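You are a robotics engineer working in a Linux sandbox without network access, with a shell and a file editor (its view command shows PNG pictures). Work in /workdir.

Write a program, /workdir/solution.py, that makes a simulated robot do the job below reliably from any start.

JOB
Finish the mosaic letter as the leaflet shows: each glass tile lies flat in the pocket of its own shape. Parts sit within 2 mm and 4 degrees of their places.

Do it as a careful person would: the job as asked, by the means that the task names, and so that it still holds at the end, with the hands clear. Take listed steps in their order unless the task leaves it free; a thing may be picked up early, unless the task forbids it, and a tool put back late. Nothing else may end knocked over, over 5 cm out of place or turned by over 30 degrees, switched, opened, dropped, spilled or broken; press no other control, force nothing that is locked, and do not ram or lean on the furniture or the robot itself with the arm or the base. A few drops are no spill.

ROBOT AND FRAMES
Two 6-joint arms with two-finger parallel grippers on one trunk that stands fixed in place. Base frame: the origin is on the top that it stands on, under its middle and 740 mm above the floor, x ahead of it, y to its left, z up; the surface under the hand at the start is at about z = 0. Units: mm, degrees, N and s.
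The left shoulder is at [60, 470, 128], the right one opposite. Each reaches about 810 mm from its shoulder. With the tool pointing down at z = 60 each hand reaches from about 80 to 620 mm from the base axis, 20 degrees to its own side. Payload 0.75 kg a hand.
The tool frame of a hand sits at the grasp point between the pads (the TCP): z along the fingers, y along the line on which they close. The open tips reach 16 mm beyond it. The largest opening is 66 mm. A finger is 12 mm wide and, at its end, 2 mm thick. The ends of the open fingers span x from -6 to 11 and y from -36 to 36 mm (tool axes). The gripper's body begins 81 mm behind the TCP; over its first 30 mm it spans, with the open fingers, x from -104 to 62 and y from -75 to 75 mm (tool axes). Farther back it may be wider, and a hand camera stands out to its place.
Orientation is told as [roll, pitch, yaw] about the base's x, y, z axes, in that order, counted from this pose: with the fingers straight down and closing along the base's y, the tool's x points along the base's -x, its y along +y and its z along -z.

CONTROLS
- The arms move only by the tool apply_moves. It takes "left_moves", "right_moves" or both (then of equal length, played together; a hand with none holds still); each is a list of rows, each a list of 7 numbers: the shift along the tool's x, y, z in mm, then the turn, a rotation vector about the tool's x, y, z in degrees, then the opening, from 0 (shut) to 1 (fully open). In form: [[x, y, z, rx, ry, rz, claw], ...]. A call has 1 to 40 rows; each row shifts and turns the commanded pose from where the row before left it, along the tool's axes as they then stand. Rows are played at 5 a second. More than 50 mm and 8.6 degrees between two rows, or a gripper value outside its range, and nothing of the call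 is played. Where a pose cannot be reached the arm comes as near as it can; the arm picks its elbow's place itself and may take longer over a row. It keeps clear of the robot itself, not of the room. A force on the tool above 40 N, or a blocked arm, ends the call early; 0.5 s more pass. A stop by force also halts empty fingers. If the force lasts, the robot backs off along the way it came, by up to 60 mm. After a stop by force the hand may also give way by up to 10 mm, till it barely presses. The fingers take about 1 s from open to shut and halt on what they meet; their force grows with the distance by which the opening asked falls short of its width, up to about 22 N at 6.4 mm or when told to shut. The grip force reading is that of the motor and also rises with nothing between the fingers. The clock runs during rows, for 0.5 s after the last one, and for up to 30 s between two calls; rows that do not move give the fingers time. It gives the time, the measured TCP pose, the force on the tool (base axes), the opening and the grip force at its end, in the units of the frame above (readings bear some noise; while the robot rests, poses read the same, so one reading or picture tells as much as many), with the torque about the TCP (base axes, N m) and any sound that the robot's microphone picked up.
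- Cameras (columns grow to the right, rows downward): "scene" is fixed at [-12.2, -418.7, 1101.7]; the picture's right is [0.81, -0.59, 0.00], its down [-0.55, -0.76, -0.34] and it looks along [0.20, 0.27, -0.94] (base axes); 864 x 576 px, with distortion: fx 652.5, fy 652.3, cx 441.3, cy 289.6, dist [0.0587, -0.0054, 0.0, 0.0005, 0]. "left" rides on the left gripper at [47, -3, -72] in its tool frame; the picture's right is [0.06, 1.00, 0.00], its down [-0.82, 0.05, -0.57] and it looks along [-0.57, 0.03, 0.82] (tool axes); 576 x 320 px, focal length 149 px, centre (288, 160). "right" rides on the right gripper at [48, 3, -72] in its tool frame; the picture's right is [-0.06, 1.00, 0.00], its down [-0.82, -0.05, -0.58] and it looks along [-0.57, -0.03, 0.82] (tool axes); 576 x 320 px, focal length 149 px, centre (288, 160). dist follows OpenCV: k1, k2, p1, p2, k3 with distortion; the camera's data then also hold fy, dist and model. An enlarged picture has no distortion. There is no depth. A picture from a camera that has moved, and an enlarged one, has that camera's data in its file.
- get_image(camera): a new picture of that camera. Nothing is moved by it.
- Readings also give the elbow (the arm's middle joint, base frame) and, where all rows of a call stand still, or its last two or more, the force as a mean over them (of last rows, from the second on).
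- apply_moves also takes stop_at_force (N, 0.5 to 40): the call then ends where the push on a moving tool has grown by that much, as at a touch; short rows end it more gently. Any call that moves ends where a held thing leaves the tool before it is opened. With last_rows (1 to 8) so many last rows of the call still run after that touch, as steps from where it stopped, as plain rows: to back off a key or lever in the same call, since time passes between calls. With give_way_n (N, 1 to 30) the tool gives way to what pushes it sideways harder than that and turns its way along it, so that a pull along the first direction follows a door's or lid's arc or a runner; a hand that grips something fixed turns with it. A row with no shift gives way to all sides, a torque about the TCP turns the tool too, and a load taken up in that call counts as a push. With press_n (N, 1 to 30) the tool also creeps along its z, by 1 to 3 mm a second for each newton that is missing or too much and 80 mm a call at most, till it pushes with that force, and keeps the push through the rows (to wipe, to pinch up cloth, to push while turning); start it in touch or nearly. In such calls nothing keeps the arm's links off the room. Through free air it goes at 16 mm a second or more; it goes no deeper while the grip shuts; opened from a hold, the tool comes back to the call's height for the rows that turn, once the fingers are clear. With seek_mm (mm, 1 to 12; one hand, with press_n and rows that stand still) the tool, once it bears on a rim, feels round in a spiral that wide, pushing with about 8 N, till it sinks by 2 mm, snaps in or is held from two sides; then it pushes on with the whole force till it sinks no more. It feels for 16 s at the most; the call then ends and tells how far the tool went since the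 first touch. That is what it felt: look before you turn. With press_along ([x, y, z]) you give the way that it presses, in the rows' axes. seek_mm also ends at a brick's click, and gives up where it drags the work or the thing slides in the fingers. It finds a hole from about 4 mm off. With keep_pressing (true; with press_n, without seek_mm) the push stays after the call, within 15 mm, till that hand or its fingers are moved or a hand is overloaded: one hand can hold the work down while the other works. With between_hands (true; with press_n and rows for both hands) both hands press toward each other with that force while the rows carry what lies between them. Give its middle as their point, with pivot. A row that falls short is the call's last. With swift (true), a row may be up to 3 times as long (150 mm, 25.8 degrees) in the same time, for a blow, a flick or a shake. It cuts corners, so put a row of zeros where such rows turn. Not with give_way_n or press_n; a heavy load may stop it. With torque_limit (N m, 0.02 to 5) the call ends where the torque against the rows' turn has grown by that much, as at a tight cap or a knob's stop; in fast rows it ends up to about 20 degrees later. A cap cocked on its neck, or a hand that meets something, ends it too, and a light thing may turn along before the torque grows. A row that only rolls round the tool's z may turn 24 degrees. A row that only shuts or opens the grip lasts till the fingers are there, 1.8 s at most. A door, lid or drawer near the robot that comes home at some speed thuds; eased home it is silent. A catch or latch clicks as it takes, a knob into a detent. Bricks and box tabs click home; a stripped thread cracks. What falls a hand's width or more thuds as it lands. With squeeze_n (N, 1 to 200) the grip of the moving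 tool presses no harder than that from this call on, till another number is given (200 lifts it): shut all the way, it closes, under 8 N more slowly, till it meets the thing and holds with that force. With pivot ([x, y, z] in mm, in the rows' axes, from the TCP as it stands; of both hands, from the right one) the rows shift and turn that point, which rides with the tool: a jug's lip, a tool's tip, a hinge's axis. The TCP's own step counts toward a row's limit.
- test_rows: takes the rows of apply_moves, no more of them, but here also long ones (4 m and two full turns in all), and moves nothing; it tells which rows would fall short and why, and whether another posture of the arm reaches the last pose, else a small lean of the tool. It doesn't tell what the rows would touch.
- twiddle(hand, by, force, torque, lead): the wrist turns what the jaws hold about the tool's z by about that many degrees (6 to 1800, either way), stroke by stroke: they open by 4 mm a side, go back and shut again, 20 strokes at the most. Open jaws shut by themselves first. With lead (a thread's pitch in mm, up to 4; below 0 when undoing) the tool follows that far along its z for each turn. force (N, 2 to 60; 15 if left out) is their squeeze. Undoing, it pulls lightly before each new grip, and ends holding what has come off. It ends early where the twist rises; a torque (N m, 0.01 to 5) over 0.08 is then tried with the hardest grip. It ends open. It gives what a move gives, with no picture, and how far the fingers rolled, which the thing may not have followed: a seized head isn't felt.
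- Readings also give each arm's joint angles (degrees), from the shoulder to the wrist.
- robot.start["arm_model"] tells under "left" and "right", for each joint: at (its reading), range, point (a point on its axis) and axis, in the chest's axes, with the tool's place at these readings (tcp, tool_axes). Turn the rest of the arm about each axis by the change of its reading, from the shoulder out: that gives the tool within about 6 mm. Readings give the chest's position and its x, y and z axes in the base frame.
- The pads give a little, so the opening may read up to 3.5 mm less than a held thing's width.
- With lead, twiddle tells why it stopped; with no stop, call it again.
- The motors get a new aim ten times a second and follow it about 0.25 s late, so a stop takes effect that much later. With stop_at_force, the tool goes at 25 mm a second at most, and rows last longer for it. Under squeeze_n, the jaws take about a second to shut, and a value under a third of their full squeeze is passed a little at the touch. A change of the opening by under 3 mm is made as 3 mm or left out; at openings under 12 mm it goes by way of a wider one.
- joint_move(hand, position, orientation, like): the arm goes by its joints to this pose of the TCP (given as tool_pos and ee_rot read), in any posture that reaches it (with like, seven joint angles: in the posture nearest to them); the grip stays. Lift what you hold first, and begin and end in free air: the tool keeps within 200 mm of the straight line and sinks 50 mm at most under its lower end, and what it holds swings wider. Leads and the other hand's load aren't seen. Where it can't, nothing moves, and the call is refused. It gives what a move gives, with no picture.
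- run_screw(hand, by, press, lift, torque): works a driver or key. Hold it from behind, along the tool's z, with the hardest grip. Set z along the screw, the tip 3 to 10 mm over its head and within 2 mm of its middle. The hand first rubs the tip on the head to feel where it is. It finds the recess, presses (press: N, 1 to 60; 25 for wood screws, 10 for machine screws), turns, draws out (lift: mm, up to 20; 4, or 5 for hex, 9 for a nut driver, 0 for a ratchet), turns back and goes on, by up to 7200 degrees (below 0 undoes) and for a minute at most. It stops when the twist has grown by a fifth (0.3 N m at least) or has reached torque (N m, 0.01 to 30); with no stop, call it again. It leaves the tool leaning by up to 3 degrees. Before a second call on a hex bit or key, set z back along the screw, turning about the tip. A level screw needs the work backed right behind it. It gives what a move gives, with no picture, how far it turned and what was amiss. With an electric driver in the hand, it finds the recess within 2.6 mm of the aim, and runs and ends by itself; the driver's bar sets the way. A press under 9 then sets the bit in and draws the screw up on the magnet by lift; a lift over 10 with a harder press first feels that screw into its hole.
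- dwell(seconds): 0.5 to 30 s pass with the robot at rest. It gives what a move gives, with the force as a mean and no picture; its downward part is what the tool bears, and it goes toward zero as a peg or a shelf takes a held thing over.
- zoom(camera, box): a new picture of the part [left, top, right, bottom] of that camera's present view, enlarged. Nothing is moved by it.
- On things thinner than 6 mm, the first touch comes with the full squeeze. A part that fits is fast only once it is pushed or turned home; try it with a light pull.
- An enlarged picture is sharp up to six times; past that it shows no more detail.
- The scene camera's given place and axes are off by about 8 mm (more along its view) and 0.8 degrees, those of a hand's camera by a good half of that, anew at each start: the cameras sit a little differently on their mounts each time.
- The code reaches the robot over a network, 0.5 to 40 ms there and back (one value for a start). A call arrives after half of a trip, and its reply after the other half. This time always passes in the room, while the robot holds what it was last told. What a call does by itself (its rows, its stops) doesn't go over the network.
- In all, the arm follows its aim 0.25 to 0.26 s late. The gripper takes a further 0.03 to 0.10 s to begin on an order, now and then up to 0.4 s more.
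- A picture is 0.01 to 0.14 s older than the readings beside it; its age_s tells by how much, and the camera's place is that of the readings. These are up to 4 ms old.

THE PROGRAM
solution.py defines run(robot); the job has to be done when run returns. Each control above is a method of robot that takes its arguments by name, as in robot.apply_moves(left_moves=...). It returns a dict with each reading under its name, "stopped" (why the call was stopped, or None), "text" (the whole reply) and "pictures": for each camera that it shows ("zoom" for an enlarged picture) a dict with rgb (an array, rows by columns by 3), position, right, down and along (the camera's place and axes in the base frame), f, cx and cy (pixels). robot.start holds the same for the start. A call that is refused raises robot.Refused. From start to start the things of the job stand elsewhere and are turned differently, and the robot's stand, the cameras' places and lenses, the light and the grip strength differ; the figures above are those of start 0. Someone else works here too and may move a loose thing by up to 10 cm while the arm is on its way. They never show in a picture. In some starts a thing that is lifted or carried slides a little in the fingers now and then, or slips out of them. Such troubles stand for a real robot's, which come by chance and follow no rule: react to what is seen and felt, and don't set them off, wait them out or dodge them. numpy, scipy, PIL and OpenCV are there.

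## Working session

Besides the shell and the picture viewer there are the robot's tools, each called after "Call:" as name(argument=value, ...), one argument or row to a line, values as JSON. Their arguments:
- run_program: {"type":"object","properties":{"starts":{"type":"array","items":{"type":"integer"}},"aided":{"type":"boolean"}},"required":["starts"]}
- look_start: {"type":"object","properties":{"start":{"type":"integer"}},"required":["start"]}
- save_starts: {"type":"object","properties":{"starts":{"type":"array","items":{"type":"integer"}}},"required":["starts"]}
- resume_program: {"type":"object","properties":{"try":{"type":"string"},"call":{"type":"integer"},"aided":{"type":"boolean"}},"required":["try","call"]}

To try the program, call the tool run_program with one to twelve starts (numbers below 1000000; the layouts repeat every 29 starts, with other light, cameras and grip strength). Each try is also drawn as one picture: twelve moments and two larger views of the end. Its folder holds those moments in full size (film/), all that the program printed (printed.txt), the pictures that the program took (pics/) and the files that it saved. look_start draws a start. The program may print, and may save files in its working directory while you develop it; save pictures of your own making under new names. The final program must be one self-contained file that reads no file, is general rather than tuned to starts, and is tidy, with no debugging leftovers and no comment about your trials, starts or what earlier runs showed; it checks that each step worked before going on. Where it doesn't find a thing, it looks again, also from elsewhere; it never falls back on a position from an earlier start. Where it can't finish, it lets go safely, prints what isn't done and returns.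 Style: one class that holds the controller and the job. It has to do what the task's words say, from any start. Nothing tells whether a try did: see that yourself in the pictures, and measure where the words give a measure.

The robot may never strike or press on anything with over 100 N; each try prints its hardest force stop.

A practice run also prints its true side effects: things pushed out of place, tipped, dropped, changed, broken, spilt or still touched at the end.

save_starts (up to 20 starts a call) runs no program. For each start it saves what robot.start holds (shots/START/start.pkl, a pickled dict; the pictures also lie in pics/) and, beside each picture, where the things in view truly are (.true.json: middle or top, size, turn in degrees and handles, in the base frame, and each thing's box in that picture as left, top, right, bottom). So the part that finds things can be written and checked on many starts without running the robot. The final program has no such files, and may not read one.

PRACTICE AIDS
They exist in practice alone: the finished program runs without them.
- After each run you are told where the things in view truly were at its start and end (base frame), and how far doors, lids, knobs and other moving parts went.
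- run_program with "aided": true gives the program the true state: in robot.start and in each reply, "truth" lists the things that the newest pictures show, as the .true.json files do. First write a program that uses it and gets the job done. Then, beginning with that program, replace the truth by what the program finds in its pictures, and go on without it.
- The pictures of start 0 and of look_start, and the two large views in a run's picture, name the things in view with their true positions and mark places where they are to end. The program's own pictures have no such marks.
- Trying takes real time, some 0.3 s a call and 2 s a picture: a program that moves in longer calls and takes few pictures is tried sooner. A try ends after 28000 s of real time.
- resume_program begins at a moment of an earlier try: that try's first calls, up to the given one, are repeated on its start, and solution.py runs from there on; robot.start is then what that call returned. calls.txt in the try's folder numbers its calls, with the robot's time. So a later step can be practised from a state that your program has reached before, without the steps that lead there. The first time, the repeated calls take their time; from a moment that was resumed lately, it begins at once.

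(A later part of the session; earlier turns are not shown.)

```bash
cd /workdir && cat src/c_move.py
```

```text
    # -------------------------------------------------------------- kinematics

    def make_arm(self, name):
        start = self.robot.start
        model = start["arm_model"][name]
        chest = rigid(start["chest position"], axes=np.array(start["chest axes"]).T)
        used = [i for i, axis in enumerate(model["axis"]) if any(axis)]
        lens = self.make_view(start["pictures"][name])
        arm = SimpleNamespace(
            name=name, used=used, zero=np.radians(model["at"])[used], limits=np.radians(model["range"])[used],
            points=moved(chest, np.array(model["point"])[used]),
            axes=unit(np.array(model["axis"])[used] @ chest[:3, :3].T),
            tool=chest @ rigid(model["tcp"], axes=np.array(model["tool_axes"]).T),
            lens=lens, base=np.eye(4), errors=np.zeros(6), tip=rigid(FINGERTIPS),
            sightings=[], lead=FRICTION_LEAD.copy(), aim=None, gap=FULL_OPENING, load=None, parked=False)
        arm.mount = inverse(self.read_tool(arm) @ arm.tip) @ lens.pose
        return arm

    def read_tool(self, arm):
        turn = Rotation.from_euler("xyz", self.reading[arm.name + "_ee_rot"], degrees=True).as_matrix()
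        return rigid(self.reading[arm.name + "_tool_pos"], axes=turn @ TOOL_DOWN)

    def opening(self, arm):
        return self.reading[arm.name + "_opening"]

    @staticmethod
    def chain(arm, joints, base=None, tip=None):
        """The pose of the arm's end at these joint angles, and its Jacobian."""
        pose, axes, points = np.eye(4) if base is None else base, [], []
        for axis, point, angle in zip(arm.axes, arm.points, joints - arm.zero):
            axes.append(pose[:3, :3] @ axis)
            points.append(moved(pose, point))
            link = rigid(rotvec=axis * angle)
            link[:3, 3] = point - link[:3, :3] @ point
            pose = pose @ link
        pose = pose @ arm.tool if tip is None else pose @ arm.tool @ tip
        return pose, np.vstack([np.cross(axes, pose[:3, 3] - points).T, np.transpose(axes)])

    def forward(self, arm, joints):
        """The calibrated grip pose at these joint readings, and its Jacobian."""
        return self.chain(arm, joints + arm.errors, arm.base, arm.tip)

    def joints(self, arm):
        """The joint readings, made finer by the reading of the tool's pose."""
        joints = np.radians(self.reading[arm.name + "_joint angles"])[arm.used]
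        pose, jacobian = self.chain(arm, joints)
        weights = np.r_[[10.0] * 3, [10 / DEG] * 3]
        system = np.vstack([jacobian * weights[:, None], np.eye(6) * 10 / DEG])
        misses = np.r_[offset(self.read_tool(arm), pose) * weights, np.zeros(6)]
        return joints + np.linalg.lstsq(system, misses, rcond=None)[0]

    def grip_pose(self, arm):
        return self.forward(arm, self.joints(arm))[0]

    def shoulder(self, arm):
        return moved(arm.base, arm.points[1])

    def solve(self, arm, goal, near=None):
        """Joint readings that put the grip at goal, elbow up and short of every limit and the wall; else None."""
        if near is None:
            wrist = moved(goal @ inverse(arm.tip) @ inverse(arm.tool), arm.points[4]) - self.shoulder(arm)
            links = np.linalg.norm(np.diff(arm.points[[1, 2, 4]], axis=0), axis=1)
            if not 0.2 < np.linalg.norm(wrist) / links.sum() < 0.997:
                return None
            bearing = np.arctan2(wrist[1], wrist[0])
            roll = wrapped(yaw_of(goal) + np.pi - bearing)
            near = np.array([bearing * arm.axes[0, 2], 0.2, 1.5, 0.0, 1.4, roll * -arm.axes[0, 2]])
        joints = near.copy()
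        for _ in range(25):
            pose, jacobian = self.forward(arm, joints)
            step = np.linalg.lstsq(jacobian, offset(goal, pose), rcond=None)[0]
            joints += step * min(1.0, 0.4 / max(np.abs(step).max(), 1e-9))
            if np.abs(step).max() < 1e-4:
                free = (joints > arm.limits[:, 0] + 3 * DEG) & (joints < arm.limits[:, 1] - 3 * DEG)
                bent = joints[2] > min(22 * DEG, near[2] - 2 * DEG)
                return joints if free.all() and bent and self.elbow_room(arm, joints) > 4 else None
        return None

    # --------------------------------------------------------------- obstacles

    def low_distance(self, points, tiles=True, without=None):
        """How far points lie from the blank, its jig and the tiles."""
        local = moved(inverse(self.blank), points)
        radius = np.hypot(np.minimum(local[..., 0] - BEND_X, 0), local[..., 1])
        aside = np.maximum(np.maximum(BEND_INNER - radius, radius - BEND_OUTER), local[..., 0] - TIPS_X)
        gaps = [corner_distance(aside, local[..., 2] - RIM_HEIGHT)]
        gaps += [prism_distance(local, rectangle(*block), JIG_HEIGHT) for block in JIG_BLOCKS]
        if tiles:
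            gaps += [prism_distance(moved(inverse(pose), points), self.shapes[k], TILE_HEIGHT)
                     for k, pose in self.tile_poses().items() if k != without]
        return np.min(gaps, axis=0)

    def leaflet_distance(self, points):
        local = moved(inverse(self.leaflet), points)
        section = np.array([(0, 0), (LEAFLET_DEPTH, 0), (LEAFLET_DEPTH, LEAFLET_TOP[1]), LEAFLET_TOP], float)
        return prism_distance(np.stack([local[..., 0], local[..., 2], np.abs(local[..., 1])], axis=-1),
                              section, LEAFLET_WIDTH / 2)

    def tall_distance(self, points):
        """How far points lie from the wall, the supplies and the leaflet, less what its place may be off by."""
        x, y, z = np.moveaxis(moved(inverse(self.blank), points), -1, 0)
        supplies = prism_distance(np.stack([x, np.abs(y), z], axis=-1), rectangle(*SUPPLIES), SUPPLIES_HEIGHT)
        return np.min([WALL_Y - y, supplies, self.leaflet_distance(points) - 7], axis=0)

    def elbow_room(self, arm, joints):
        """How far the top of the upper arm, which leans back as the hand draws in, stays from the wall."""
        if self.blank is None:
            return np.inf
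        waist, pitch = (joints + arm.errors)[:2]
        length, width, thickness = UPPER_ARM
        aside = length * np.sin(pitch) * np.sin(waist * arm.axes[0, 2]) + width * abs(np.cos(waist)) + thickness
        return WALL_Y - moved(inverse(self.blank), self.shoulder(arm))[1] - aside

    def robot_distance(self, points):
        """How far points lie from the mast and the arms' feet."""
        gaps = [np.linalg.norm(points - ball[:3], axis=-1) - ball[3] for ball in MAST]
        gaps += [corner_distance(np.linalg.norm(points[..., :2] - self.shoulder(arm)[:2], axis=-1) - radius,
                                 points[..., 2] - height) for arm in self.arms for radius, height in ARM_FOOT]
        return np.min(gaps, axis=0)

    def clearance(self, grips, gap, without=None, load=None):
        """The room round the gripper and its load, with the fingers gap apart, at each of these grip poses.

        The columns give the room to the low things and the table, to the tall things and to the robot.
        """
        balls = [GRIPPER_BODY]
        for side in (1, -1):
            corners = finger_corners(gap, side, (0, 7, 15, 28, 45)).reshape(-1, 2, 2, 3)
            balls.append(np.pad(np.vstack([corners.reshape(-1, 3), *corners.mean(axis=1)]), ((0, 0), (0, 1))))
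        if load:
            edge = np.vstack([outline(self.shapes[load.tile], z, 8.0, 0.0)[:, 0] for z in (0.0, TILE_HEIGHT)])
            balls.append(np.pad(moved(load.pose, edge), ((0, 0), (0, 1))))
        balls = np.vstack(balls)
        points = np.array([moved(grip, balls[:, :3]) for grip in grips])
        low = np.minimum(self.low_distance(points, without=without), points[..., 2] + 3)
        return (np.array([low, self.tall_distance(points), self.robot_distance(points)]) - balls[:, 3]).min(axis=2).T

    # ------------------------------------------------------------------ motion

    def rows(self, arm, aims):
        """The rows that lead from the present aim through these joint aims."""
        rows, last = [], self.chain(arm, arm.aim)[0]
        for aim in aims:
            pose = self.chain(arm, aim)[0]
            step = untwist(inverse(last) @ pose)
            parts = int(max(np.linalg.norm(step[:3]) / 49, np.linalg.norm(step[3:]) / (8.5 * DEG))) + 1
            rows += [row(twist(step * i / parts), twist(step * (i + 1) / parts), arm.gap / FULL_OPENING)
                     for i in range(parts)]
            last = pose
        return rows

    def play(self, arm, aims):
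        """Move through joint aims; after a stop the robot aims at about where it is."""
        rows, arm.parked = self.rows(arm, aims), False
        for first in range(0, len(rows), 40):
            self.reading = self.robot.apply_moves(**{arm.name + "_moves": rows[first:first + 40]})
            if self.reading["stopped"]:
                arm.aim = self.joints(arm) + arm.lead.mean(axis=0)
                raise Trouble(f"the {arm.name} arm {self.reading['stopped']}")
        arm.aim = aims[-1]

    def jump(self, arm, joints):
        """Go to joint angles by the robot's own move, which also makes its aim known exactly."""
        tool = self.chain(arm, joints)[0]
        like = np.zeros(7)
        like[arm.used] = np.degrees(joints)
        turn = Rotation.from_matrix(tool[:3, :3] @ TOOL_DOWN).as_euler("xyz", degrees=True)
        self.reading = self.robot.joint_move(hand=arm.name, position=tool[:3, 3].tolist(),
                                             orientation=turn.tolist(), like=like.tolist())
        arm.aim = joints

    def set_gap(self, arm, gap):
        arm.gap = float(np.clip(gap, 0, FULL_OPENING))
        self.play(arm, [arm.aim])

    def follow(self, arm, path):
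        """Follow a path of joint angles, each aim leading its joint by what friction holds back."""
        before = self.joints(arm)
        lead, ways, aims = arm.aim - before, np.zeros(6, int), []
        for last, joints in itertools.pairwise([before, *path]):
            moving = np.abs(joints - last) > 0.002 * DEG
            ways[moving] = np.sign(joints - last)[moving]
            lead = np.where(moving, np.where(ways > 0, *arm.lead[::-1]), lead)
            aims.append(joints + lead)
        self.play(arm, aims)

    def waypoints(self, arm, corners, pace):
        """Evenly timed joint angles along straight pieces in joint space, easing in and out."""
        lengths = []
        for a, b in itertools.pairwise(corners):
            speed = self.forward(arm, (a + b) / 2)[1] @ (b - a)
            lengths.append(max(np.linalg.norm(speed[:3]) / pace, np.linalg.norm(speed[3:]) / (7.5 * DEG), 0.01))
        marks = np.r_[0, np.cumsum(lengths)]
        speeds = np.convolve(np.ones(int(marks[-1]) + 1), (0.4, 0.35, 0.25))
        spots = np.cumsum(speeds) / speeds.sum() * marks[-1]
        return np.array([np.interp(spots, marks, column) for column in np.transpose(corners)]).T

    def detour(self, arm, joints, height, radii):
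        """Joint angles that lead from these up to a height, and then to within two distances from the shoulder."""
        pose = self.forward(arm, joints)[0]
        above = raised(pose, max(0.0, height - pose[2, 3]))
        outward = (pose[:3, 3] - self.shoulder(arm)) * (1, 1, 0)
        radius = np.linalg.norm(outward)
        aside = rigid(unit(outward) * (np.clip(radius, *radii) - radius)) @ above
        return [joints] + [via for via in (self.solve(arm, above, joints), self.solve(arm, aside, joints))
                           if via is not None]

    def route(self, arm, end):
        """The lowest path with room to spare to these joint angles, else the one with the most room, else None."""
        start = self.joints(arm)
        gripper = max(arm.gap, self.opening(arm)), arm.load.tile if arm.load else None, arm.load
        ends = np.array([self.forward(arm, joints)[0] for joints in (start, end)])
        at_ends, least_elbow = self.clearance(ends, *gripper) - 2, min(4, self.elbow_room(arm, start) - 1)
        best, best_spare = None, -np.inf
        for radii, height in itertools.product(((0, np.inf), (0, 560), (0, 400), (320, 400), (0, 280)),
                                               (0, 45, 70, 90, 120, 180)):
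            corners = self.detour(arm, start, height, radii) + self.detour(arm, end, height, radii)[::-1]
            path = self.waypoints(arm, corners, 40)
            fine = np.vstack([path, (path[1:] + path[:-1]) / 2])
            grips = np.array([self.forward(arm, joints)[0] for joints in fine])
            room = self.clearance(grips, *gripper)
            if (room < np.minimum((9, 15, 25), at_ends.min(axis=0))).any() \
                    or min(self.elbow_room(arm, joints) for joints in fine) < least_elbow:
                continue
            away = np.linalg.norm(grips[:, None, :2, 3] - ends[:, :2, 3], axis=-1)
            spare = (room[:, 0] - np.minimum(19, (at_ends[:, 0] + 0.5 * away).min(axis=1))).min()
            if spare >= 0:
                return path
            if spare > best_spare + 1:
                best, best_spare = path, spare
        return best

    def travel(self, arm, goal):
        """Bring the grip to goal through free air, with the other arm out of the way."""
        self.park(self.other(arm))
        end = self.solve(arm, goal)
        path = None if end is None else self.route(arm, end)
        if path is None:
            raise Trouble(f"no clear way for the {arm.name} arm")
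        self.follow(arm, path)
        if np.linalg.norm(offset(goal, self.grip_pose(arm))[:3]) > 25:
            raise Trouble(f"the {arm.name} arm did not get where it was sent")

    def other(self, arm):
        return self.arms[arm is self.arms[0]]

    def park_pose(self, arm, yaw):
        return hand_pose(PARK[0], PARK[1] * np.sign(arm.points[1, 1]), PARK[2], yaw)

    def park(self, arm):
        if not arm.parked:
            end = self.solve(arm, self.park_pose(arm, 0.0))
            end[5] = np.clip(self.joints(arm)[5], -100 * DEG, 100 * DEG)
            path = self.route(arm, end)
            if path is None:
                raise Trouble(f"no clear way to park the {arm.name} arm")
            self.follow(arm, path)
            arm.parked = True

    def shift(self, arm, goal):
        """A short, slow move of the grip."""
        start = self.joints(arm)
        end = self.solve(arm, goal, start)
        if end is None:
            raise Trouble(f"out of the {arm.name} arm's reach")
        self.follow(arm, self.waypoints(arm, [start, end], 16))

    def rise(self, arm, height):
        """Draw the hand straight up by this much, or as far as the arm reaches."""
        for share in (1.0, 0.7, 0.5, 0.3):
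            goal = raised(self.grip_pose(arm), height * share)
            if self.solve(arm, goal) is not None:
                self.shift(arm, goal)
                return

    def steer(self, arm, goal, tolerance, tries=6):
        """Nudge the grip to goal within tolerance (sideways, up, tilt, yaw); gives the miss, in tolerances.

        Each joint sticks and jumps a little, so only those are moved that are likely to do good, and the
        tolerance widens to its double with the tries.
        An error in height counts as lying along the shoulder's swing, which the way down will take.
        """
        sideways, up, tilt, yaw = tolerance
        for attempt in itertools.count():
            joints = self.joints(arm)
            pose, jacobian = self.forward(arm, joints)
            weights = np.eye(6)
            weights[:2, 2] = -jacobian[:2, 1] / jacobian[2, 1]
            weights /= np.array([sideways, sideways, up, tilt, tilt, yaw])[:, None]
            error, effects = weights @ offset(goal, pose), weights @ jacobian
            miss = max(np.hypot(*error[:2]), np.abs(error[2:]).max())
            if miss < 1 + (attempt / tries) ** 2 or attempt == tries:
                return miss
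            options = []
            for chosen in map(np.array, itertools.product((False, True), repeat=6)):
                change = np.zeros(6)
                change[chosen] = np.linalg.lstsq(effects[:, chosen], error, rcond=None)[0]
                scatter = np.square(effects[:, chosen] * JOINT_SCATTER[chosen]).sum()
                options.append((np.square(error - effects @ change).sum() + scatter, change))
            change = min(options[1:], key=lambda option: option[0])[1]
            self.nudge(arm, joints, change)

    def nudge(self, arm, joints, change):
        """Turn some joints a little while the others rest, and learn how far aims must lead."""
        ways = (change > 0).astype(int)
        lead = np.where(change == 0, self.resting_lead(arm, joints), arm.lead[ways, range(6)])
        self.play(arm, [joints + lead + change * share for share in (0.5, 1.0)])
        after = self.joints(arm)
        for j in np.flatnonzero(change):
            short = (joints[j] + change[j] - after[j]) * np.sign(change[j])
            arm.lead[ways[j], j] += 0.6 * np.clip(short, -1.0 * DEG, 0.4 * DEG) * np.sign(change[j])

    @staticmethod
    def resting_lead(arm, joints):
        """Leads as near to the present ones as lie well within what friction holds."""
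        middle, play = arm.lead.mean(axis=0), 0.25 * np.abs(arm.lead[1] - arm.lead[0])
        return np.clip(arm.aim - joints, middle - play, middle + play)

    # ------------------------------------------------------------- calibration

    def calibrate_mount(self, arm):
        """Find where the hand camera truly sits by the outline of the fingers, half and fully open."""
        sights = []
        for gap in (FULL_OPENING / 2, FULL_OPENING):
            self.set_gap(arm, gap)
            view = self.look(arm, moved(self.grip_pose(arm), [(0, -55, -15), (0, 55, -15), (0, 0, 5)]))
            view.pose, edges = arm.mount, finger_edges(self.opening(arm))
            sights.append((view, self.contrast(view, "finger", None), self.hidden(view, [], 0),
                           lambda _, edges=edges: edges))
        shifts = np.array(list(itertools.product(np.arange(-11, 11.1, 0.8), repeat=3)))
        scores = 0
        for view, _, _, edges in sights:
            image, edge = np.log(view.image.mean(axis=2) + 15), edges(None)
            inner, outer = (sample(image, pixels(view, edge[:, 0] + by * edge[:, 2] + shifts[:, None]))
                            for by in (-1.0, 1.0))
            scores = scores + np.clip(np.nan_to_num(outer - inner), -0.6, 0.6).mean(axis=1)
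        found = self.fit(sights, rigid(shifts[scores.argmax()]), "finger", (4, 4, 4, 0.005, 0.005, 0.005),
                         (1.5, 1.0, 0.6, 0.4))
        if found.support > 0.6:
            arm.mount = inverse(found.pose) @ arm.mount
        return found.support > 0.6

    def fit_arm(self, arm):
        """Fit the arm's foot, joint offsets and fingertips to where its camera has seen the blank."""
        foot = rigid(arm.points[1] * (1, 1, 0))
        spread = np.r_[40, 40, 3, np.radians([0.4, 0.4, 3]), np.radians([0.1, 1.5, 1.5, 3, 2, 2]),
                       1.5, 1.5, 1.5, np.radians([0.6, 0.6, 0.6])]

        def misses(scaled):
            values = scaled * spread
            arm.base, arm.errors = foot @ twist(values[:6]) @ inverse(foot), values[6:12]
            arm.tip = rigid(FINGERTIPS) @ twist(values[12:])
            return np.concatenate([scaled] + [offset(self.blank @ grip, self.forward(arm, joints)[0])
                                              / np.repeat((0.5, 0.15 * DEG), 3) for joints, grip in arm.sightings])

        return misses(least_squares(misses, np.zeros(18), loss="soft_l1", f_scale=3.0, max_nfev=30).x)[18:]

    def sight_blank(self, arm):
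        """Look at the blank from where the hand is, and add what is seen to the arm's calibration."""
        first = not arm.sightings
        view = self.look(arm, self.blank_corners(self.blank, 90 if first else 20))
        guesses = [self.blank]
        if first:
            area = self.blank[:2, 3] - 110, self.blank[:2, 3] + 110
            guesses = [flat_pose(x, y, 0, yaw) for _, x, y, yaw, _ in
                       self.match_outlines(view, area, [self.rough_rim()], RIM_HEIGHT, RIM_HEIGHT, 3)]
        for guess in guesses * 2:
            spread, pivot = ((4, 4, 7, 0.05, 0.05, 0.03), guess) if first else ((4, 4, 4, 0.03, 0.03, 0.03), view.pose)
            pose = self.scan_blank(view, guess, spread, pivot)
            found = self.fit_blank(view, pose, (20, 20, 20, 0.1, 0.1, 0.1), (2.0, 1.5, 1.0, 0.7, 0.5))
            if found.support > 0.6 and found.matched.sum() > 200:
                arm.sightings.append((self.joints(arm), inverse(found.pose) @ self.grip_pose(arm)))
                self.fit_arm(arm)
                return True
        return False

    def calibrate(self, arm):
        """Calibrate an arm by looking at the blank from several sides."""
        for short, aside, height, turn in CALIBRATION_VIEWS:
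            toward = self.blank[:2, 3] - self.shoulder(arm)[:2]
            radius = min(np.linalg.norm(toward) - short, 620 - 0.9 * height)
            bearing = np.arctan2(toward[1], toward[0]) + aside / radius
            x, y = self.shoulder(arm)[:2] + radius * np.array([np.cos(bearing), np.sin(bearing)])
            goal = hand_pose(x, y, height, bearing + turn * DEG)
            if self.solve(arm, goal) is not None and self.clearance([goal], arm.gap).min() > 25:
                self.travel(arm, goal)
                self.sight_blank(arm)
            if len(arm.sightings) >= 5:
                break
        self.anchor()
        return len(arm.sightings) >= 3

    def anchor(self):
        """Move the map so that the calibrated arms stand where the robot's model has them."""
        arms = [arm for arm in self.arms if arm.sightings]
        if not arms:
            return
        seen, told = np.array([self.shoulder(arm) for arm in arms]), np.array([arm.points[1] for arm in arms])
        yaw = wrapped(np.arctan2(*(told[0] - told[-1])[1::-1]) - np.arctan2(*(seen[0] - seen[-1])[1::-1]))
        change = flat_pose(*told.mean(axis=0)[:2], 0, yaw) @ rigid((*-seen.mean(axis=0)[:2], 0))
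        self.blank, self.leaflet, self.scene.pose = (change @ p for p in (self.blank, self.leaflet, self.scene.pose))
        for arm in arms:
            arm.base = change @ arm.base
```

```bash
cd /workdir && cat src/d_plan.py
```

```text
    # ---------------------------------------------------------------- planning

    def rests(self, k, margin=7):
        """How a tile can rest on the table, as (stages from face up, pose): face up, on a side, or face down.

        A side counts if it reaches past the tile's middle by margin both ways.
        """
        shape, rests = self.shapes[k], [(0, np.eye(4))]
        for a, b, normal in zip(shape, np.roll(shape, -1, axis=0), side_normals(shape)):
            if min(-a @ unit(b - a), b @ unit(b - a)) > margin:
                rests.append((1, rigid((0, 0, a @ normal), np.cross((*normal, 0), (0, 0, -90 * DEG)))))
        return rests if k in REVERSIBLE else rests + [(2, rigid((0, 0, TILE_HEIGHT), (np.pi, 0, 0)))]

    def grasps(self, k):
        """Ways to hold a tile by two opposite sides, from either face.

        pose is the grip's in the tile's frame; stage and rest tell how the hand can best set the tile down.
        """
        shape, normals, rests = self.shapes[k], side_normals(self.shapes[k]), self.rests(k)
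        grasps = []
        for sides in map(list, itertools.permutations(range(len(shape)), 2)):
            skew = np.arccos(np.clip(-normals[sides[0]] @ normals[sides[1]], -1, 1))
            across = unit(normals[sides[0]] - normals[sides[1]])
            along = np.array([across[1], -across[0]])
            spans = np.sort([shape[sides] @ along, np.roll(shape, -1, axis=0)[sides] @ along], axis=0)
            low, high = spans[0].max(), spans[1].min()
            if skew > 25 * DEG or high - low < 6:
                continue
            margin = min(6.0, (high - low) / 2)
            spot = np.clip(0, low + margin, high - margin) * along
            faces = (normals[sides] * (shape[sides] - spot)).sum(axis=1) / (normals[sides] @ across)
            width, cost = faces[0] - faces[1], (skew / (9 * DEG)) ** 2 + 0.05 * np.linalg.norm(spot)
            for over, lean in itertools.product((0, np.pi), np.arange(-4, 5) * 12 * DEG) if width < 57 else ():
                height = TILE_HEIGHT / 2 + np.cos(over) * (GRIP_HEIGHT + 3 * abs(np.sin(lean)) - TILE_HEIGHT / 2)
                pose = hand_pose(*(spot + faces.mean() * across), height, np.arctan2(along[1], along[0])) \
                    @ rigid(rotvec=(0, over + lean, 0))
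                stage, rest = min(rests, key=lambda rest: rest[0] + 3 * (lean_of(rest[1] @ pose) > MOST_LEAN))
                grasps.append(SimpleNamespace(pose=pose, width=width, cost=cost, stage=stage, rest=rest))
        return grasps

    def strain(self, arm, grip, hover):
        """A cost for holding the grip at this pose and above it; infinite out of reach."""
        joints = self.solve(arm, grip) if lean_of(grip) < MOST_LEAN + 5 * DEG else None
        above = None if joints is None else self.solve(arm, raised(grip, hover), joints)
        if above is None:
            return np.inf
        elbow, roll = min(joints[2], above[2]) / DEG, abs(joints[5]) / DEG
        return (lean_of(grip) / (14 * DEG)) ** 2 + max(0, 48 - elbow) / 15 + max(0, 30 - elbow) + max(0, roll - 160) / 3

    def table_cost(self, arm, k, pose, grasp):
        """A cost for taking a tile from this pose, or leaving it there; infinite if that cannot be done."""
        grip = pose @ grasp.pose
        cost = grasp.cost + self.strain(arm, grip, HOVER)
        if cost == np.inf:
            return cost
        room = self.clearance([grip, raised(grip, HOVER)], grasp.width + 7, without=k).min(axis=0)
        return cost + (np.maximum((9, 12, 25) - room, 0) / (3, 4, 10)).sum() if room.min() > 0.5 else np.inf

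    def laying_costs(self, k):
        """The arms and grasps that can lay a tile, as (cost, arm, grasp)."""
        seat = self.blank @ self.seats[k]
        onward = unit((self.seats[min(k + 1, len(POCKETS) - 1)] - self.seats[max(k - 1, 0)])[:3, 3])
        options = []
        for arm, grasp in itertools.product(self.arms, self.grasps(k)):
            grip = seat @ grasp.pose
            cost = grasp.cost + self.strain(arm, grip, HOVER) + 0.7 * (1 - grasp.pose[:3, 0] @ onward)
            if cost < 9 and self.clearance([raised(grip, 2)], grasp.width + 5, without=k).min() > 0.8:
                options.append((cost, arm, grasp))
        return sorted(options, key=lambda option: option[0])

    def allowed(self, arm, grip):
        """Whether the robot, which keeps clear of itself, would let the arm come down to this pose and a bit nearer."""
        joints = self.solve(arm, grip)
        believed = self.chain(arm, joints, tip=arm.tip)[0]
        if self.clearance([believed], FULL_OPENING)[0, 2] > 40 and joints[2] < 138 * DEG:
            return True
        self.park(self.other(arm))
        nearest = min([part - grip[:2, 3] for part in (MAST[0, :2], *(self.shoulder(a)[:2] for a in self.arms))],
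                      key=np.linalg.norm)
        nearer = [self.solve(arm, rigid((*6 * unit(nearest), z)) @ grip, joints) for z in (HOVER, -2)]
        path = self.route(arm, self.solve(arm, raised(grip, HOVER), joints))
        if path is None or any(joints is None for joints in nearer):
            return False
        aims = [arm.aim, *path[::-1 - len(path) // 35][::-1], *nearer]
        rows = [row(self.chain(arm, a)[0], self.chain(arm, b)[0], 1.0) for a, b in itertools.pairwise(aims)]
        return "every row is in reach" in self.robot.test_rows(**{arm.name + "_moves": rows})["text"]

    def room(self, k, points):
        """The room round these points for handling a tile there."""
        return np.min([self.low_distance(points, without=k), self.tall_distance(points) - 25,
                       self.robot_distance(points) - 35], axis=0)

    def free_spots(self, k, pose):
        """Places with room for a tile, now at pose, and for fingers round it, as (cost, place), the better first."""
        (x0, y0), (x1, y1) = WORK_AREA
        spots = at_height(list(itertools.product(np.arange(40, x1 - 100, 15), np.arange(y0 + 150, y1 - 150, 15))), 3)
        room = self.room(k, spots) - np.linalg.norm(self.shapes[k], axis=1).max()
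        detour = sum(np.linalg.norm(spots - end[:3, 3], axis=1) for end in (pose, self.blank @ self.seats[k]))
        costs = detour / 250 + np.maximum(22 - room, 0) / 6
        return [(costs[i], spots[i, :2]) for i in np.argsort(costs) if room[i] > 4]

    def relay(self, k, pose, arm, grasp):
        """The best pose to set a tile, now at pose, down in, so that the next grasp gets it further; else None."""
        if grasp.stage:
            onward = [(hold.cost, arm, hold) for hold in self.grasps(k)
                      if hold.stage < grasp.stage and lean_of(grasp.rest @ hold.pose) < MOST_LEAN]
            onward.sort(key=lambda option: option[0])
        else:
            onward = self.laying_costs(k)
        options = []
        for spot_cost, spot in self.free_spots(k, pose):
            reach = {other.name: np.linalg.norm(spot - self.shoulder(other)[:2]) for other in self.arms}
            takers = [option for option in onward if reach[option[1].name] < 585 and option[0] < onward[0][0] + 2]
            if reach[arm.name] > 640 or not takers:
                continue
            for yaw in np.arange(12) * 30 * DEG:
                lying = flat_pose(*spot, 0, yaw_of(pose) + yaw) @ grasp.rest
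                cost = spot_cost + abs(wrapped(yaw)) / 5 + self.table_cost(arm, k, lying, grasp) + self.whim(k)
                for onward_cost, taker, hold in takers[:2] if cost < np.inf else ():
                    total = cost + onward_cost + self.table_cost(taker, k, lying, hold)
                    options += [(total, lying)] if total < np.inf else []
            if len(options) > 250:
                break
        for _, lying in sorted(options, key=lambda option: option[0])[:12]:
            if self.allowed(arm, lying @ grasp.pose):
                return lying
        return None

    def whim(self, k):
        """A random cost that grows with the turns spent on a tile, so that a failing way is not tried for ever."""
        return max(0, self.turns[k] - 2) * 1.5 * self.random.random()

    def plan(self, k):
        """How to go on with a tile: an arm, its grasp and where to set the tile down (None: in its pocket).

        A tile that does not lie level is always set down first, so that it is then held squarely.
        """
        pose = self.loose[k]
        options = [(cost + self.table_cost(arm, k, pose, grasp) + self.whim(k), arm, grasp, True)
                   for cost, arm, grasp in self.laying_costs(k) if tilt_of(pose) < 2 * DEG]
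        options += [(self.table_cost(arm, k, pose, grasp) + (12 if self.turns[k] > 1 else 4)
                     + 25 * grasp.stage + self.whim(k), arm, grasp, False)
                    for arm in self.arms for grasp in self.grasps(k)]
        for cost, arm, grasp, direct in sorted(options, key=lambda option: option[0]):
            if cost < np.inf and self.allowed(arm, pose @ grasp.pose):
                spot = None if direct else self.relay(k, pose, arm, grasp)
                if direct or spot is not None:
                    return arm, grasp, spot
        return None

    def attitudes(self, place):
        """Arms, and poses at a place for a hand that points down or leans in the arm's plane; the plainest first."""
        arms = sorted(self.arms, key=lambda arm: np.linalg.norm(place - self.shoulder(arm)) + 100 * arm.parked)
        for lean, arm, turn in itertools.product((0, -15, 15, -30, 30, -45), arms, (0, 60, -60, 120, -120, 180)):
            bearing = np.arctan2(*(place - self.shoulder(arm))[1::-1])
            yield arm, flat_pose(*place, bearing) @ rigid(rotvec=(0, lean * DEG, 0)) @ hand_pose(0, 0, 0, turn * DEG)

    def viewpoints(self, place, distance):
        """Arms and free poses from which their cameras see a place well from about this far."""
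        for arm, attitude in self.attitudes(place):
            grip = attitude @ rigid(-arm.mount[:3, 3] - distance * LINE_OF_SIGHT)
            joints = self.solve(arm, grip)
            if joints is not None and -30 * DEG < joints[0] < 105 * DEG and joints[2] < 130 * DEG \
                    and (self.clearance([grip], FULL_OPENING) > (18, 25, 35)).all() \
                    and self.route(arm, joints) is not None:
                yield arm, grip

    def plan_drag(self, k):
        """An arm, where its shut fingers press on a hemmed-in tile, and the shift that gives it the most room."""
        pose = self.loose[k]
        edge = moved(pose, outline(self.shapes[k], 3.0, 8.0, 0.0)[:, 0])
        shifts = [45 * np.array([np.cos(way), np.sin(way), 0]) for way in np.arange(16) * 22.5 * DEG]
        gains = [sum(min(self.room(k, edge + share * shift).min(), 25) for share in (0.15, 0.3, 0.6, 1.0))
                 - 0.1 * np.linalg.norm(pose[:3, 3] + shift - self.blank[:3, 3]) + 5 * self.whim(k) for shift in shifts]
        for index in np.argsort(gains)[:-6:-1]:
            for arm, press in self.attitudes(middle_of(pose) + (0, 0, TILE_HEIGHT / 2)):
                ends = [press, rigid(shifts[index]) @ press]
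                if all(self.strain(arm, end, HOVER) < np.inf for end in ends) \
                        and self.clearance(ends, 0.0, without=k).min() > 1 and self.allowed(arm, press):
                    return arm, press, shifts[index]
        raise Trouble(f"tile {k + 1} cannot be reached")
```

```bash
cd /workdir && cat src/e_job.py src/z_run.py dev/dbg.py dev/s3.py dev/s6.py
```

```text
    # --------------------------------------------------------------- searching

    def search(self, place, fallen=None):
        """Look with a hand camera at what lies round a place, also for a fallen tile, and enter it in the map."""
        for arm, grip in itertools.islice(self.viewpoints(np.r_[place[:2], 0], 270), 1):
            arm.gap = FULL_OPENING
            self.travel(arm, grip)
            area = place[:2] - 160, place[:2] + 160
            view = self.look(arm, at_height(rectangle(*area), 0))
            spotted = self.spot_tiles(arm, self.glimpse_tiles(view, area))
            if fallen in self.missing() and not any(k == fallen and score > 0.93 for score, k, _ in spotted):
                self.note_tiles([sighting for sighting in spotted if sighting[1] != fallen])
                spotted += self.spot_fallen(arm, view, area, fallen)
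            self.note_tiles(spotted)

    def search_round(self, place, k):
        """Look for a tile at a place, and then in a ring round it."""
        for step in ((0, 0), (80, 0), (-80, 0), (0, 80), (0, -80)):
            if k in self.missing():
                self.search(place[:2] + step, k)

    def find_tiles(self, wanted, fallen=None):
        """Get these tiles into the map: by the scene camera, then by the hands.

        These look first where a missing tile was glimpsed, then where the robot's dark parts hide the table.
        """
        for arm in self.arms:
            self.park(arm)
        glimpses = self.survey()
        grid = self.blank[:2, 3] + self.random.uniform(-25, 25, 2) + list(itertools.product(*SEARCH_GRID))
        grid = grid[self.leaflet_distance(at_height(grid, 5)) > 0]
        view, cell = self.look(None), list(itertools.product(range(-80, 81, 16), repeat=2))
        light = np.nan_to_num(sample(view.image.max(axis=2), pixels(view, at_height(grid[:, None] + cell, 0))))
        places, searched = list(grid[np.argsort(-(light < 0.6 * np.median(light)).mean(axis=1))]), []
        while places and set(wanted) & set(self.missing()):
            hints = [pose[:2, 3] for score, k, pose in glimpses
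                     if score > 0.6 and k in self.missing() and apart(pose, self.loose.values())
                     and all(np.linalg.norm(pose[:2, 3] - place) > 60 for place in searched)]
            searched.append(hints[0] if hints else places.pop(0))
            self.search(searched[-1], fallen)

    def locate(self, arm, k):
        """Look closely at a tile where the map has it, and correct the map; tells whether it lies about as mapped."""
        expected = self.loose[k]
        view = self.look(arm, self.tile_corners(k, expected, 25))
        area, floor = (expected[:2, 3] - 55, expected[:2, 3] + 55), expected[2, 3] * (expected[2, 3] > 3)
        guesses = [flat_pose(*expected[:2, 3], floor, yaw_of(expected))]
        guesses += [pose for _, _, pose in self.match_tiles(view, area, [k], floor, 3)]
        found = self.fit_tile(view, k, guesses, (5, 5, 3 if floor else 0.7, 0.002, 0.002, 0.1))
        if found.support < 0.9 or floor:
            perched = self.fit_perched(view, k, [expected, found.pose, *tumbled(k, middle_of(expected))])
            if perched.support > found.support + 0.08 and self.plausible(view, k, perched.pose):
                found = perched
        if found.support < 0.72 or found.seen < 0.5 or self.colour_match(view, k, found.pose) < 0.2:
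            raise Trouble(f"tile {k + 1} is not where it was")
        self.loose[k] = self.settled(k, found.pose)
        shift, turn = np.linalg.norm(offset(self.loose[k], expected).reshape(2, 3), axis=1)
        return shift < 15 and turn < 10 * DEG

    # ------------------------------------------------------- picking and laying

    def check_load(self, arm, view, load, spread):
        """Measure anew how a tile sits in the fingers, where it may have slid; spread is in the grip's axes."""
        k, grip, about = load.tile, self.grip_pose(arm), inverse(load.pose)
        found = self.fit_tile(view, k, [grip @ load.pose], spread, about=about)
        if found.support < 0.88:
            slides = itertools.product((0, -4, 4, -8, 8, -12, 12), (0, 4), (0, -0.2, 0.2))
            guesses = [grip @ rigid((x, 0, z), (0, swing, 0)) @ load.pose for x, z, swing in slides]
            slid = self.fit_tile(view, k, guesses, (3, 0.5, 3, 0.005, 0.05, 0.03), about=about)
            found = slid if slid.support > max(0.8, found.support + 0.12) else found
        if found.support < 0.62:
            raise Trouble(f"tile {k + 1} does not sit in the fingers as it should")
        load.pose = inverse(grip) @ found.pose

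    def grip(self, arm, k, grasp):
        """Bring the open fingers down beside a tile and shut them; gives the tile as it is seen to be held."""
        goal = self.loose[k] @ grasp.pose
        self.shift(arm, goal)
        if self.steer(arm, goal, (1.0, 1.0, 0.6 * DEG, 1.5 * DEG), 9) > 3.5:
            raise Trouble(f"the fingers do not get down beside tile {k + 1}")
        self.set_gap(arm, 0)
        if not -5 < self.opening(arm) - grasp.width < 3.5:
            raise Trouble(f"the fingers missed tile {k + 1}")
        load = SimpleNamespace(tile=k, grasp=grasp, pose=inverse(self.grip_pose(arm)) @ self.loose[k])
        view = self.look(arm, self.tile_corners(k, self.loose[k], 8))
        self.check_load(arm, view, load, (2, 2, 0.6, 0.003, 0.003, 0.08))
        self.loose[k] = self.grip_pose(arm) @ load.pose
        return load

    def pick(self, arm, k, grasp):
        """From above a tile: grip it, once more if the fingers sit too high or too low, and lift it."""
        self.steer(arm, raised(self.loose[k] @ grasp.pose, HOVER - 8), (1.5, 6.0, 1.0 * DEG, 2.0 * DEG), 3)
        load = self.grip(arm, k, grasp)
        if abs(inverse(load.pose)[2, 3] - grasp.pose[2, 3]) > 2.2:
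            self.set_gap(arm, grasp.width + 8)
            load = self.grip(arm, k, grasp)
        arm.load = load
        del self.loose[k]
        self.rise(arm, HOVER)

    def release(self, arm):
        """Open the fingers a little and draw them up."""
        self.set_gap(arm, max(self.opening(arm), arm.gap) + 7)
        arm.load = None
        self.rise(arm, HOVER)

    def lower(self, arm, goal, beyond):
        """Swing the shoulder alone down to the height of goal and beyond; gives the shift left over."""
        joints = self.joints(arm)
        pose, jacobian = self.forward(arm, joints)
        swing = np.eye(6)[1] * (goal[2, 3] - beyond - pose[2, 3]) / jacobian[2, 1]
        lead = self.resting_lead(arm, joints)
        lead[1] = arm.lead[int(swing[1] > 0), 1]
        self.play(arm, [joints + lead + swing * share for share in (0.25, 0.5, 0.75, 1.0)])
        return self.grip_pose(arm)[:3, 3] - goal[:3, 3]

    def set_down(self, arm, spot):
        """Leave the held tile on the table."""
        k, load = arm.load.tile, arm.load
        self.travel(arm, raised(spot, HOVER) @ inverse(load.pose))
        with contextlib.suppress(Trouble):
            view = self.look(arm, self.tile_corners(k, self.grip_pose(arm) @ load.pose, 12))
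            self.check_load(arm, view, load, CARRIED)
        goal = spot @ inverse(load.pose)
        self.shift(arm, raised(goal, 5))
        self.steer(arm, raised(goal, 4), (2.5, 2.5, 1.0 * DEG, 3 * DEG), 3)
        self.lower(arm, goal, 2.0)
        astray = offset(self.grip_pose(arm) @ load.pose, spot)
        self.loose[k] = flat_pose(*(spot[:2, 3] + astray[:2]), 0, astray[5]) @ rigid((*-spot[:2, 3], 0)) @ spot
        self.release(arm)

    def sight_seat(self, view, k):
        """A tile's seat as this picture shows it."""
        seat = self.seats[k]
        found = self.fit_blank(view, self.blank, (3, 3, 3, 0.01, 0.01, 0.02), (3.0, 2.0, 1.2, 0.8, 0.5), seat)
        if found.support < 0.6:
            found = self.fit_blank(view, self.blank, (6, 6, 6, 0.02, 0.02, 0.04), (8.0, 5.0, 3.0, 1.5, 0.8, 0.5), seat)
        return found.pose @ seat if found.support > 0.5 and found.matched.sum() > 40 else None

    def lay(self, arm):
        """Steer the held tile into its pocket and let go; after each miss, lift it and aim anew."""
        k, load = arm.load.tile, arm.load
        self.travel(arm, raised(self.blank @ self.seats[k], TILE_HEIGHT + 8) @ inverse(load.pose))
        for aside in (0, 0, 0.6, -0.6, 0, 1.1, -1.1):
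            view = self.look(arm, self.tile_corners(k, self.blank @ self.seats[k], 50))
            self.check_load(arm, view, load, CARRIED)
            view.covers.append(self.tile_corners(k, self.grip_pose(arm) @ load.pose))
            seat = self.sight_seat(view, k)
            if seat is None:
                raise Trouble(f"pocket {k + 1} is not seen")
            goal = seat @ inverse(load.pose) @ rigid((aside, 0, 0))
            if self.clearance([goal], self.opening(arm), without=k)[0, 0] < -1 or self.strain(arm, goal, 15) == np.inf:
                raise Trouble(f"tile {k + 1} has slid too far in the fingers")
            if self.grip_pose(arm)[2, 3] - goal[2, 3] > TILE_HEIGHT:
                self.steer(arm, raised(goal, TILE_HEIGHT + 5), (1.5, 4.0, 1.0 * DEG, 2.0 * DEG), 3)
            brink = self.solve(arm, raised(goal, POCKET_DEPTH - 0.5), self.joints(arm))
            above = self.forward(arm, brink + np.eye(6)[1] * 4.0 / self.forward(arm, brink)[1][2, 1])[0]
            self.shift(arm, above)
            if self.steer(arm, above, (0.35, 2.0, 1.0 * DEG, 0.6 * DEG), 10) < 4:
                x, y, z = self.lower(arm, goal, 2.5)
                if z < POCKET_DEPTH - 1.8 and np.hypot(x, y) < 2.2:
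                    self.release(arm)
                    self.laid.add(k)
                    return
            self.rise(arm, 6)
        raise Trouble(f"tile {k + 1} does not go into its pocket")

    def seen_seated(self, arm, k):
        """Whether the hand camera shows a tile lying flat on its pocket's floor."""
        view = self.look(arm, self.tile_corners(k, self.blank @ self.seats[k], 50))
        seat = self.sight_seat(view, k)
        seat = self.blank @ self.seats[k] if seat is None else seat
        level = self.fit_tile(view, k, [seat], (1, 1, 0.1, 0.001, 0.001, 0.01), (2.0, 1.2, 0.8, 0.5))
        found = self.fit_tile(view, k, [level.pose, raised(seat, 3)], (2, 2, 2, 0.04, 0.04, 0.04))
        if found.support < 0.8:
            found = self.fit_perched(view, k, [seat])
        if found.support < 0.8 or found.support < level.support - 0.05:
            return level.support > 0.45 and self.colour_match(view, k, seat) > 0.3
        astray = moved(inverse(seat) @ found.pose, at_height(self.shapes[k], 0)) - at_height(self.shapes[k], 0)
        return -POCKET_DEPTH < astray[:, 2].max() < POCKET_DEPTH / 2 and np.abs(astray[:, :2]).max() < 3.5

    def verify(self, k, arm=None):
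        """Make sure that a laid tile is seated, first by this arm from where it is, then from other sides."""
        if arm and self.seen_seated(arm, k):
            return
        for arm, grip in itertools.islice(self.viewpoints(moved(self.blank, self.seats[k][:3, 3]), 145), 2):
            self.travel(arm, grip)
            if self.seen_seated(arm, k):
                return
        self.laid.remove(k)
        raise Trouble(f"tile {k + 1} does not lie flat in its pocket")

    def drag(self, k):
        """Draw a tile that cannot be gripped toward more room, with the shut fingers on its top."""
        arm, press, shift = self.plan_drag(k)
        expected, arm.gap = self.loose[k], FULL_OPENING
        self.travel(arm, raised(press, HOVER))
        if self.locate(arm, k):
            press = rigid(middle_of(self.loose[k]) - middle_of(expected)) @ press
            self.set_gap(arm, 0)
            self.steer(arm, raised(press, 10), (1.5, 4.0, 2.0 * DEG, 4.0 * DEG), 3)
            for goal in (press, rigid(shift) @ press):
                self.shift(arm, raised(goal, -min(1.5 + self.turns[k] / 2, 5)))
            self.rise(arm, HOVER)
            self.search_round(self.loose.pop(k)[:3, 3] + shift, k)

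    def handle(self, k):
        """Take a tile one stage further."""
        plan = self.plan(k)
        if plan is None:
            self.drag(k)
            return
        arm, grasp, spot = plan
        arm.gap = min(grasp.width + 16, FULL_OPENING)
        self.travel(arm, raised(self.loose[k] @ grasp.pose, HOVER))
        if not self.locate(arm, k):
            return
        self.pick(arm, k, grasp)
        if spot is None:
            self.lay(arm)
            self.verify(k, arm)
        else:
            self.set_down(arm, spot)

    # ----------------------------------------------------------------- the job

    def free_hand(self, arm):
        """After a trouble: draw a hand up and, if it still holds a tile, leave that on a free spot."""
        if arm.load and self.opening(arm) < arm.load.grasp.width - 12:
            arm.load = None
        elif not arm.load:
            self.release(arm)
        self.rise(arm, 30)
        with contextlib.suppress(self.robot.Refused):
            self.jump(arm, self.joints(arm) + arm.lead.mean(axis=0))
        if arm.load:
            spot = self.relay(arm.load.tile, self.grip_pose(arm) @ arm.load.pose, arm, arm.load.grasp)
            if spot is None:
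                raise Trouble(f"there is no free spot for tile {arm.load.tile + 1}")
            self.set_down(arm, spot)

    def recover(self, k):
        """After a trouble with a tile: empty the hand at work and look anew where the tile may be."""
        for arm in [arm for arm in self.arms if not arm.parked]:
            self.free_hand(arm)
            if k not in self.laid:
                self.search_round(self.loose.pop(k, self.grip_pose(arm))[:3, 3], k)

    def lookouts(self):
        """The cameras to try in turn: the scene camera, then each hand's from over the middle of the table."""
        yield None
        for arm in self.arms:
            side, parked = np.sign(arm.points[1, 1]), arm.aim
            self.jump(arm, self.solve(arm, hand_pose(170, 260 * side, 260, -45 * DEG * side)))
            try:
                yield arm
            finally:
                self.jump(arm, parked)
        yield None

    def prepare(self):
        """Move the arms out of the view, find the blank and the leaflet, and calibrate both arms."""
        for arm in self.arms:
            self.jump(arm, self.solve(arm, self.park_pose(arm, 0)))
            arm.parked = True
        for thing, find in (("blank", self.find_blank), ("leaflet", self.find_leaflet)):
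            with contextlib.closing(self.lookouts()) as cameras:
                if not any(map(find, cameras)):
                    raise Trouble(f"the {thing} is not found")
        for arm in self.arms:
            for yaw in (60, -60, 120, -120):
                if self.calibrate_mount(arm):
                    break
                self.travel(arm, self.park_pose(arm, yaw * DEG))
            if not self.calibrate(arm) and not self.calibrate(arm):
                raise Trouble(f"the {arm.name} hand's camera does not find the blank")

    def work(self):
        """Lay the tiles in their order, then look each one over again; after a trouble, recover and go on."""
        unchecked, shaken = list(range(len(POCKETS))), False
        while unchecked:
            k = (self.unlaid() + unchecked)[0]
            self.turns[k] += 1
            if self.turns[k] > MOST_TURNS:
                raise Trouble(f"tile {k + 1} could not be laid")
            try:
                if shaken:
                    self.recover(k)
                    shaken = False
                if k in self.laid:
                    self.verify(k)
                    unchecked.remove(k)
                    continue
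                if k not in self.loose:
                    self.find_tiles(*((self.unlaid(), None) if self.turns[k] == 1 else ([k], k)))
                if k in self.loose:
                    self.handle(k)
            except (Trouble, self.robot.Refused) as trouble:
                print(f"{trouble}; looking again")
                shaken = True

    def run(self):
        """Do the job, leave the hands empty and clear, and tell what is not done."""
        try:
            self.prepare()
            self.work()
        except (Trouble, self.robot.Refused) as trouble:
            print(f"Giving up: {trouble}.")
        for arm in self.arms if self.leaflet is not None else ():
            with contextlib.suppress(Trouble, self.robot.Refused):
                if self.unlaid() and not arm.parked:
                    self.free_hand(arm)
                self.park(arm)
        left_over = ", ".join(f"{k + 1} ({COLOURS[k]})" for k in self.unlaid())
        print(f"Not done: these tiles are not in their pockets: {left_over}." if left_over
              else "All twelve tiles lie flat in their pockets.")


def run(robot):
    Mosaic(robot).run()


import pickle, time, traceback
def mm(v,n=1): return '['+' '.join('%.*f'%(n,x) for x in v)+']'
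def six(v): return mm(np.r_[v[:3],np.degrees(v[3:6])])
class Dev(Mosaic):
    def __init__(self,robot):
        super().__init__(robot); self.log=[]; self.n=0; self.t0=time.time(); self.f=open('log.txt','w')
    def say(self,*a): print('%4.0f'%self.reading['time'],*a,file=self.f,flush=True)
    def dump(self): pickle.dump(self.log,open('log.pkl','wb')); pickle.dump([{k:v for k,v in vars(a).items() if k!='lens'} for a in self.arms],open('arms.pkl','wb'))
    def look(self,arm,points=None):
        v=super().look(arm,points); v.n=self.n; self.n+=1
        self.log.append(dict(ev='look',n=v.n,cam=arm.name if arm else 'scene',pose=v.pose,covers=list(v.covers),blank=self.blank,leaflet=self.leaflet,loose=dict(self.loose),laid=set(self.laid),
            grip=self.grip_pose(arm) if arm else None,opening=self.opening(arm) if arm else None,load=(arm.load.tile,arm.load.pose) if arm and arm.load else None))
        return v
    quiet=0
    def note(self,v,kind,start,r,edges):
        if self.quiet and (self.quiet>1 or not kind.startswith('perched')): return
        self.log.append(dict(ev='fit',n=getattr(v,'n',-1),kind=kind,start=start,pose=r.pose,m=int(r.support*100),v=100,edges=edges))
        if self.quiet: return
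        self.say('   fit #%d'%getattr(v,'n',-1),kind,'s%.2f n%d'%(r.support,r.matched.sum()),'z %.1f tilt %.1f'%(r.pose[2,3],tilt_of(r.pose)/DEG),'d',six(untwist(inverse(start)@r.pose)))
    def fit(self,sights,pose,kind,*a,**k):
        r=super().fit(sights,pose,kind,*a,**k)
        if kind in('pocket','finger'): self.note(sights[0][0],kind,pose,r,sights[0][3](r.pose))
        return r
    def fit_tile(self,v,k,pose,*a,**kw):
        r=super().fit_tile(v,k,pose,*a,**kw); e=self.tile_edges(k,v,r.pose); self.note(v,COLOURS[k],pose[0],r,e[np.abs(e[:,2]).sum(1)>0]); self.last=r; return r
    def fit_perched(self,v,k,pose):
        self.quiet+=1; r=super().fit_perched(v,k,pose); self.quiet-=1
        e=self.tile_edges(k,v,r.pose); self.note(v,'perched '+COLOURS[k],pose[0],r,e[np.abs(e[:,2]).sum(1)>0]); self.last=r; return r
    def spots(self,tag,f,*a):
        self.quiet+=1; t=time.time(); n=self.n; r=f(*a); self.quiet-=1
        o=['%d:%.2f(%.0f,%.0f%s)'%(k,s,*p[:2,3],',%.0f,t%.0f'%(p[2,3],tilt_of(p)/DEG) if tag=='FALLEN' else '') for s,k,p in r if s>.6 or tag=='FALLEN']
        if o: self.say('  spot #%d-%d'%(n-(tag=='glimpse'),self.n-1),tag,*o,'%.0fs'%(time.time()-t))
        return r
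    def glimpse_tiles(self,*a): return self.spots('glimpse',super().glimpse_tiles,*a)
    def spot_tiles(self,*a): return self.spots('close',super().spot_tiles,*a)
    def spot_fallen(self,*a): return self.spots('FALLEN',super().spot_fallen,*a)
    def search(self,p,*a): self.say('  search',mm(p[:2],0)); super().search(p,*a)
    def route(self,arm,end):
        t=time.time(); r=super().route(arm,end)
        if r is not None and arm.load:
            G=[self.forward(arm,q)[0] for q in r]; c=self.clearance(G,self.opening(arm),arm.load.tile,arm.load)[:,0]; self.say('   route n%d zmax %.0f mid-room %.0f %.1fs'%(len(r),max(g[2,3] for g in G),c[3:-3].min() if len(r)>6 else -1,time.time()-t))
        return r
    def play(self,arm,aims):
        q0=self.joints(arm)
        try: super().play(arm,aims)
        finally: self.log.append(dict(ev='play',arm=arm.name,q0=q0,aims=np.array(aims),q=self.joints(arm),lead=arm.lead.copy(),gap=arm.gap,force=self.reading[arm.name+'_ft_force'],t=self.reading['time']))
    nn=0
    def nudge(self,arm,joints,change):
        super().nudge(arm,joints,change); self.nn+=1
        self.log.append(dict(ev='nudge',arm=arm.name,q0=joints,change=change,q=self.joints(arm)))
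    def steer(self,arm,goal,*a,**k):
        e0=offset(goal,self.grip_pose(arm)); self.nn=0; r=super().steer(arm,goal,*a,**k)
        self.say('   steer',six(e0),'->',self.nn,r<2,'%.1f'%r,six(offset(goal,self.grip_pose(arm))) if self.nn else ''); return r
    def lower(self,arm,goal,b):
        r=super().lower(arm,goal,b); self.say('   LOWER' if b==2.5 else '   lower',six(offset(self.grip_pose(arm),goal)),'F',self.reading[arm.name+'_ft_force']); return r
    def check_load(self,arm,v,load,*a):
        super().check_load(arm,v,load,*a)
        self.say('   load',six(untwist(load.pose@load.grasp.pose)),'open %.1f/%.1f'%(self.opening(arm),load.grasp.width))
    def sight_seat(self,*a):
        self.seat=super().sight_seat(*a); return self.seat
    def seen_seated(self,arm,k):
        r=super().seen_seated(arm,k); s=self.blank@self.seats[k] if self.seat is None else self.seat
        a=moved(inverse(s)@self.last.pose,at_height(self.shapes[k],0))-at_height(self.shapes[k],0)
        self.say('   SEATED',k,r,'s%.2f z %.1f..%.1f xy %.1f'%(self.last.support,a[:,2].min(),a[:,2].max(),np.abs(a[:,:2]).max()),'noseat' if self.seat is None else ''); return r
    def plan(self,k):
        t=time.time(); r=super().plan(k)
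        self.say('PLAN',k,COLOURS[k],mm(self.loose[k][:3,3],0),*(['NONE'] if r is None else [r[0].name,'lean %.0f'%(lean_of(self.loose[k]@r[1].pose)/DEG),'stage %d tilt %.0f cost %.1f'%(r[1].stage,tilt_of(self.loose[k])/DEG,r[1].cost),'' if r[2] is None else '-> '+mm(r[2][:2,3],0)]),'(%.0fs; real %.0f)'%(time.time()-t,time.time()-self.t0)); return r
    def plan_drag(self,k):
        r=super().plan_drag(k); self.say('DRAG',k,r[0].name,'lean %.0f'%(lean_of(r[1])/DEG),mm(r[2],0)); return r
    def find_tiles(self,w,f=None):
        self.say('FIND',w); super().find_tiles(w,f); self.say('FOUND missing',self.missing())
    def recover(self,k):
        self.say('RECOVER',k,*[mm(self.grip_pose(a)[:3,3],0) for a in self.arms if not a.parked]); super().recover(k)
    def prepare(self):
        super().prepare(); self.say('PREPARED blank',mm(self.blank[:2,3]),'leaflet',mm((self.leaflet@rigid((96.5,0,0)))[:2,3]),'%.0f'%(yaw_of(self.leaflet)/DEG))
_T=Trouble.__init__
def main(m,f=None):
    def init(self,*a): _T(self,*a); m.say('TROUBLE',*a)
    Trouble.__init__=init
    try: (f or m.run)()
    except Exception: traceback.print_exc(); m.say('CRASH',traceback.format_exc())
    m.say('END real %.0f'%(time.time()-m.t0),m.turns); m.dump()
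def run(robot): main(Dev(robot))
class Drop(Dev):
    done=set()
    def lay(self,arm):
        k=arm.load.tile
        if k in self.done: return super().lay(arm)
        self.done.add(k); R=self.R
        goal=raised(self.blank@self.seats[k],TILE_HEIGHT+8)@inverse(arm.load.pose)
        self.park(self.other(arm)); path=self.route(arm,self.solve(arm,goal))
        P=np.array([self.forward(arm,q)[0][:3,3] for q in path]); near=np.flatnonzero(np.linalg.norm(P[:,:2]-self.blank[:2,3],axis=1)<150)
        i=R.choice(near) if R.random()<.75 else R.integers(len(path))
        self.follow(arm,path[:i+1]); self.say('DROPTEST',k,mm(self.grip_pose(arm)[:3,3],0),'blank frame',mm(moved(inverse(self.blank),self.grip_pose(arm)[:3,3]),0))
        self.set_gap(arm,self.opening(arm)+6); self.set_gap(arm,0)
        raise Trouble('dropped on purpose')
def run(robot):
    m=Drop(robot); m.R=np.random.default_rng(int(robot.start['left_tool_pos'][0]*10)); main(m)
```

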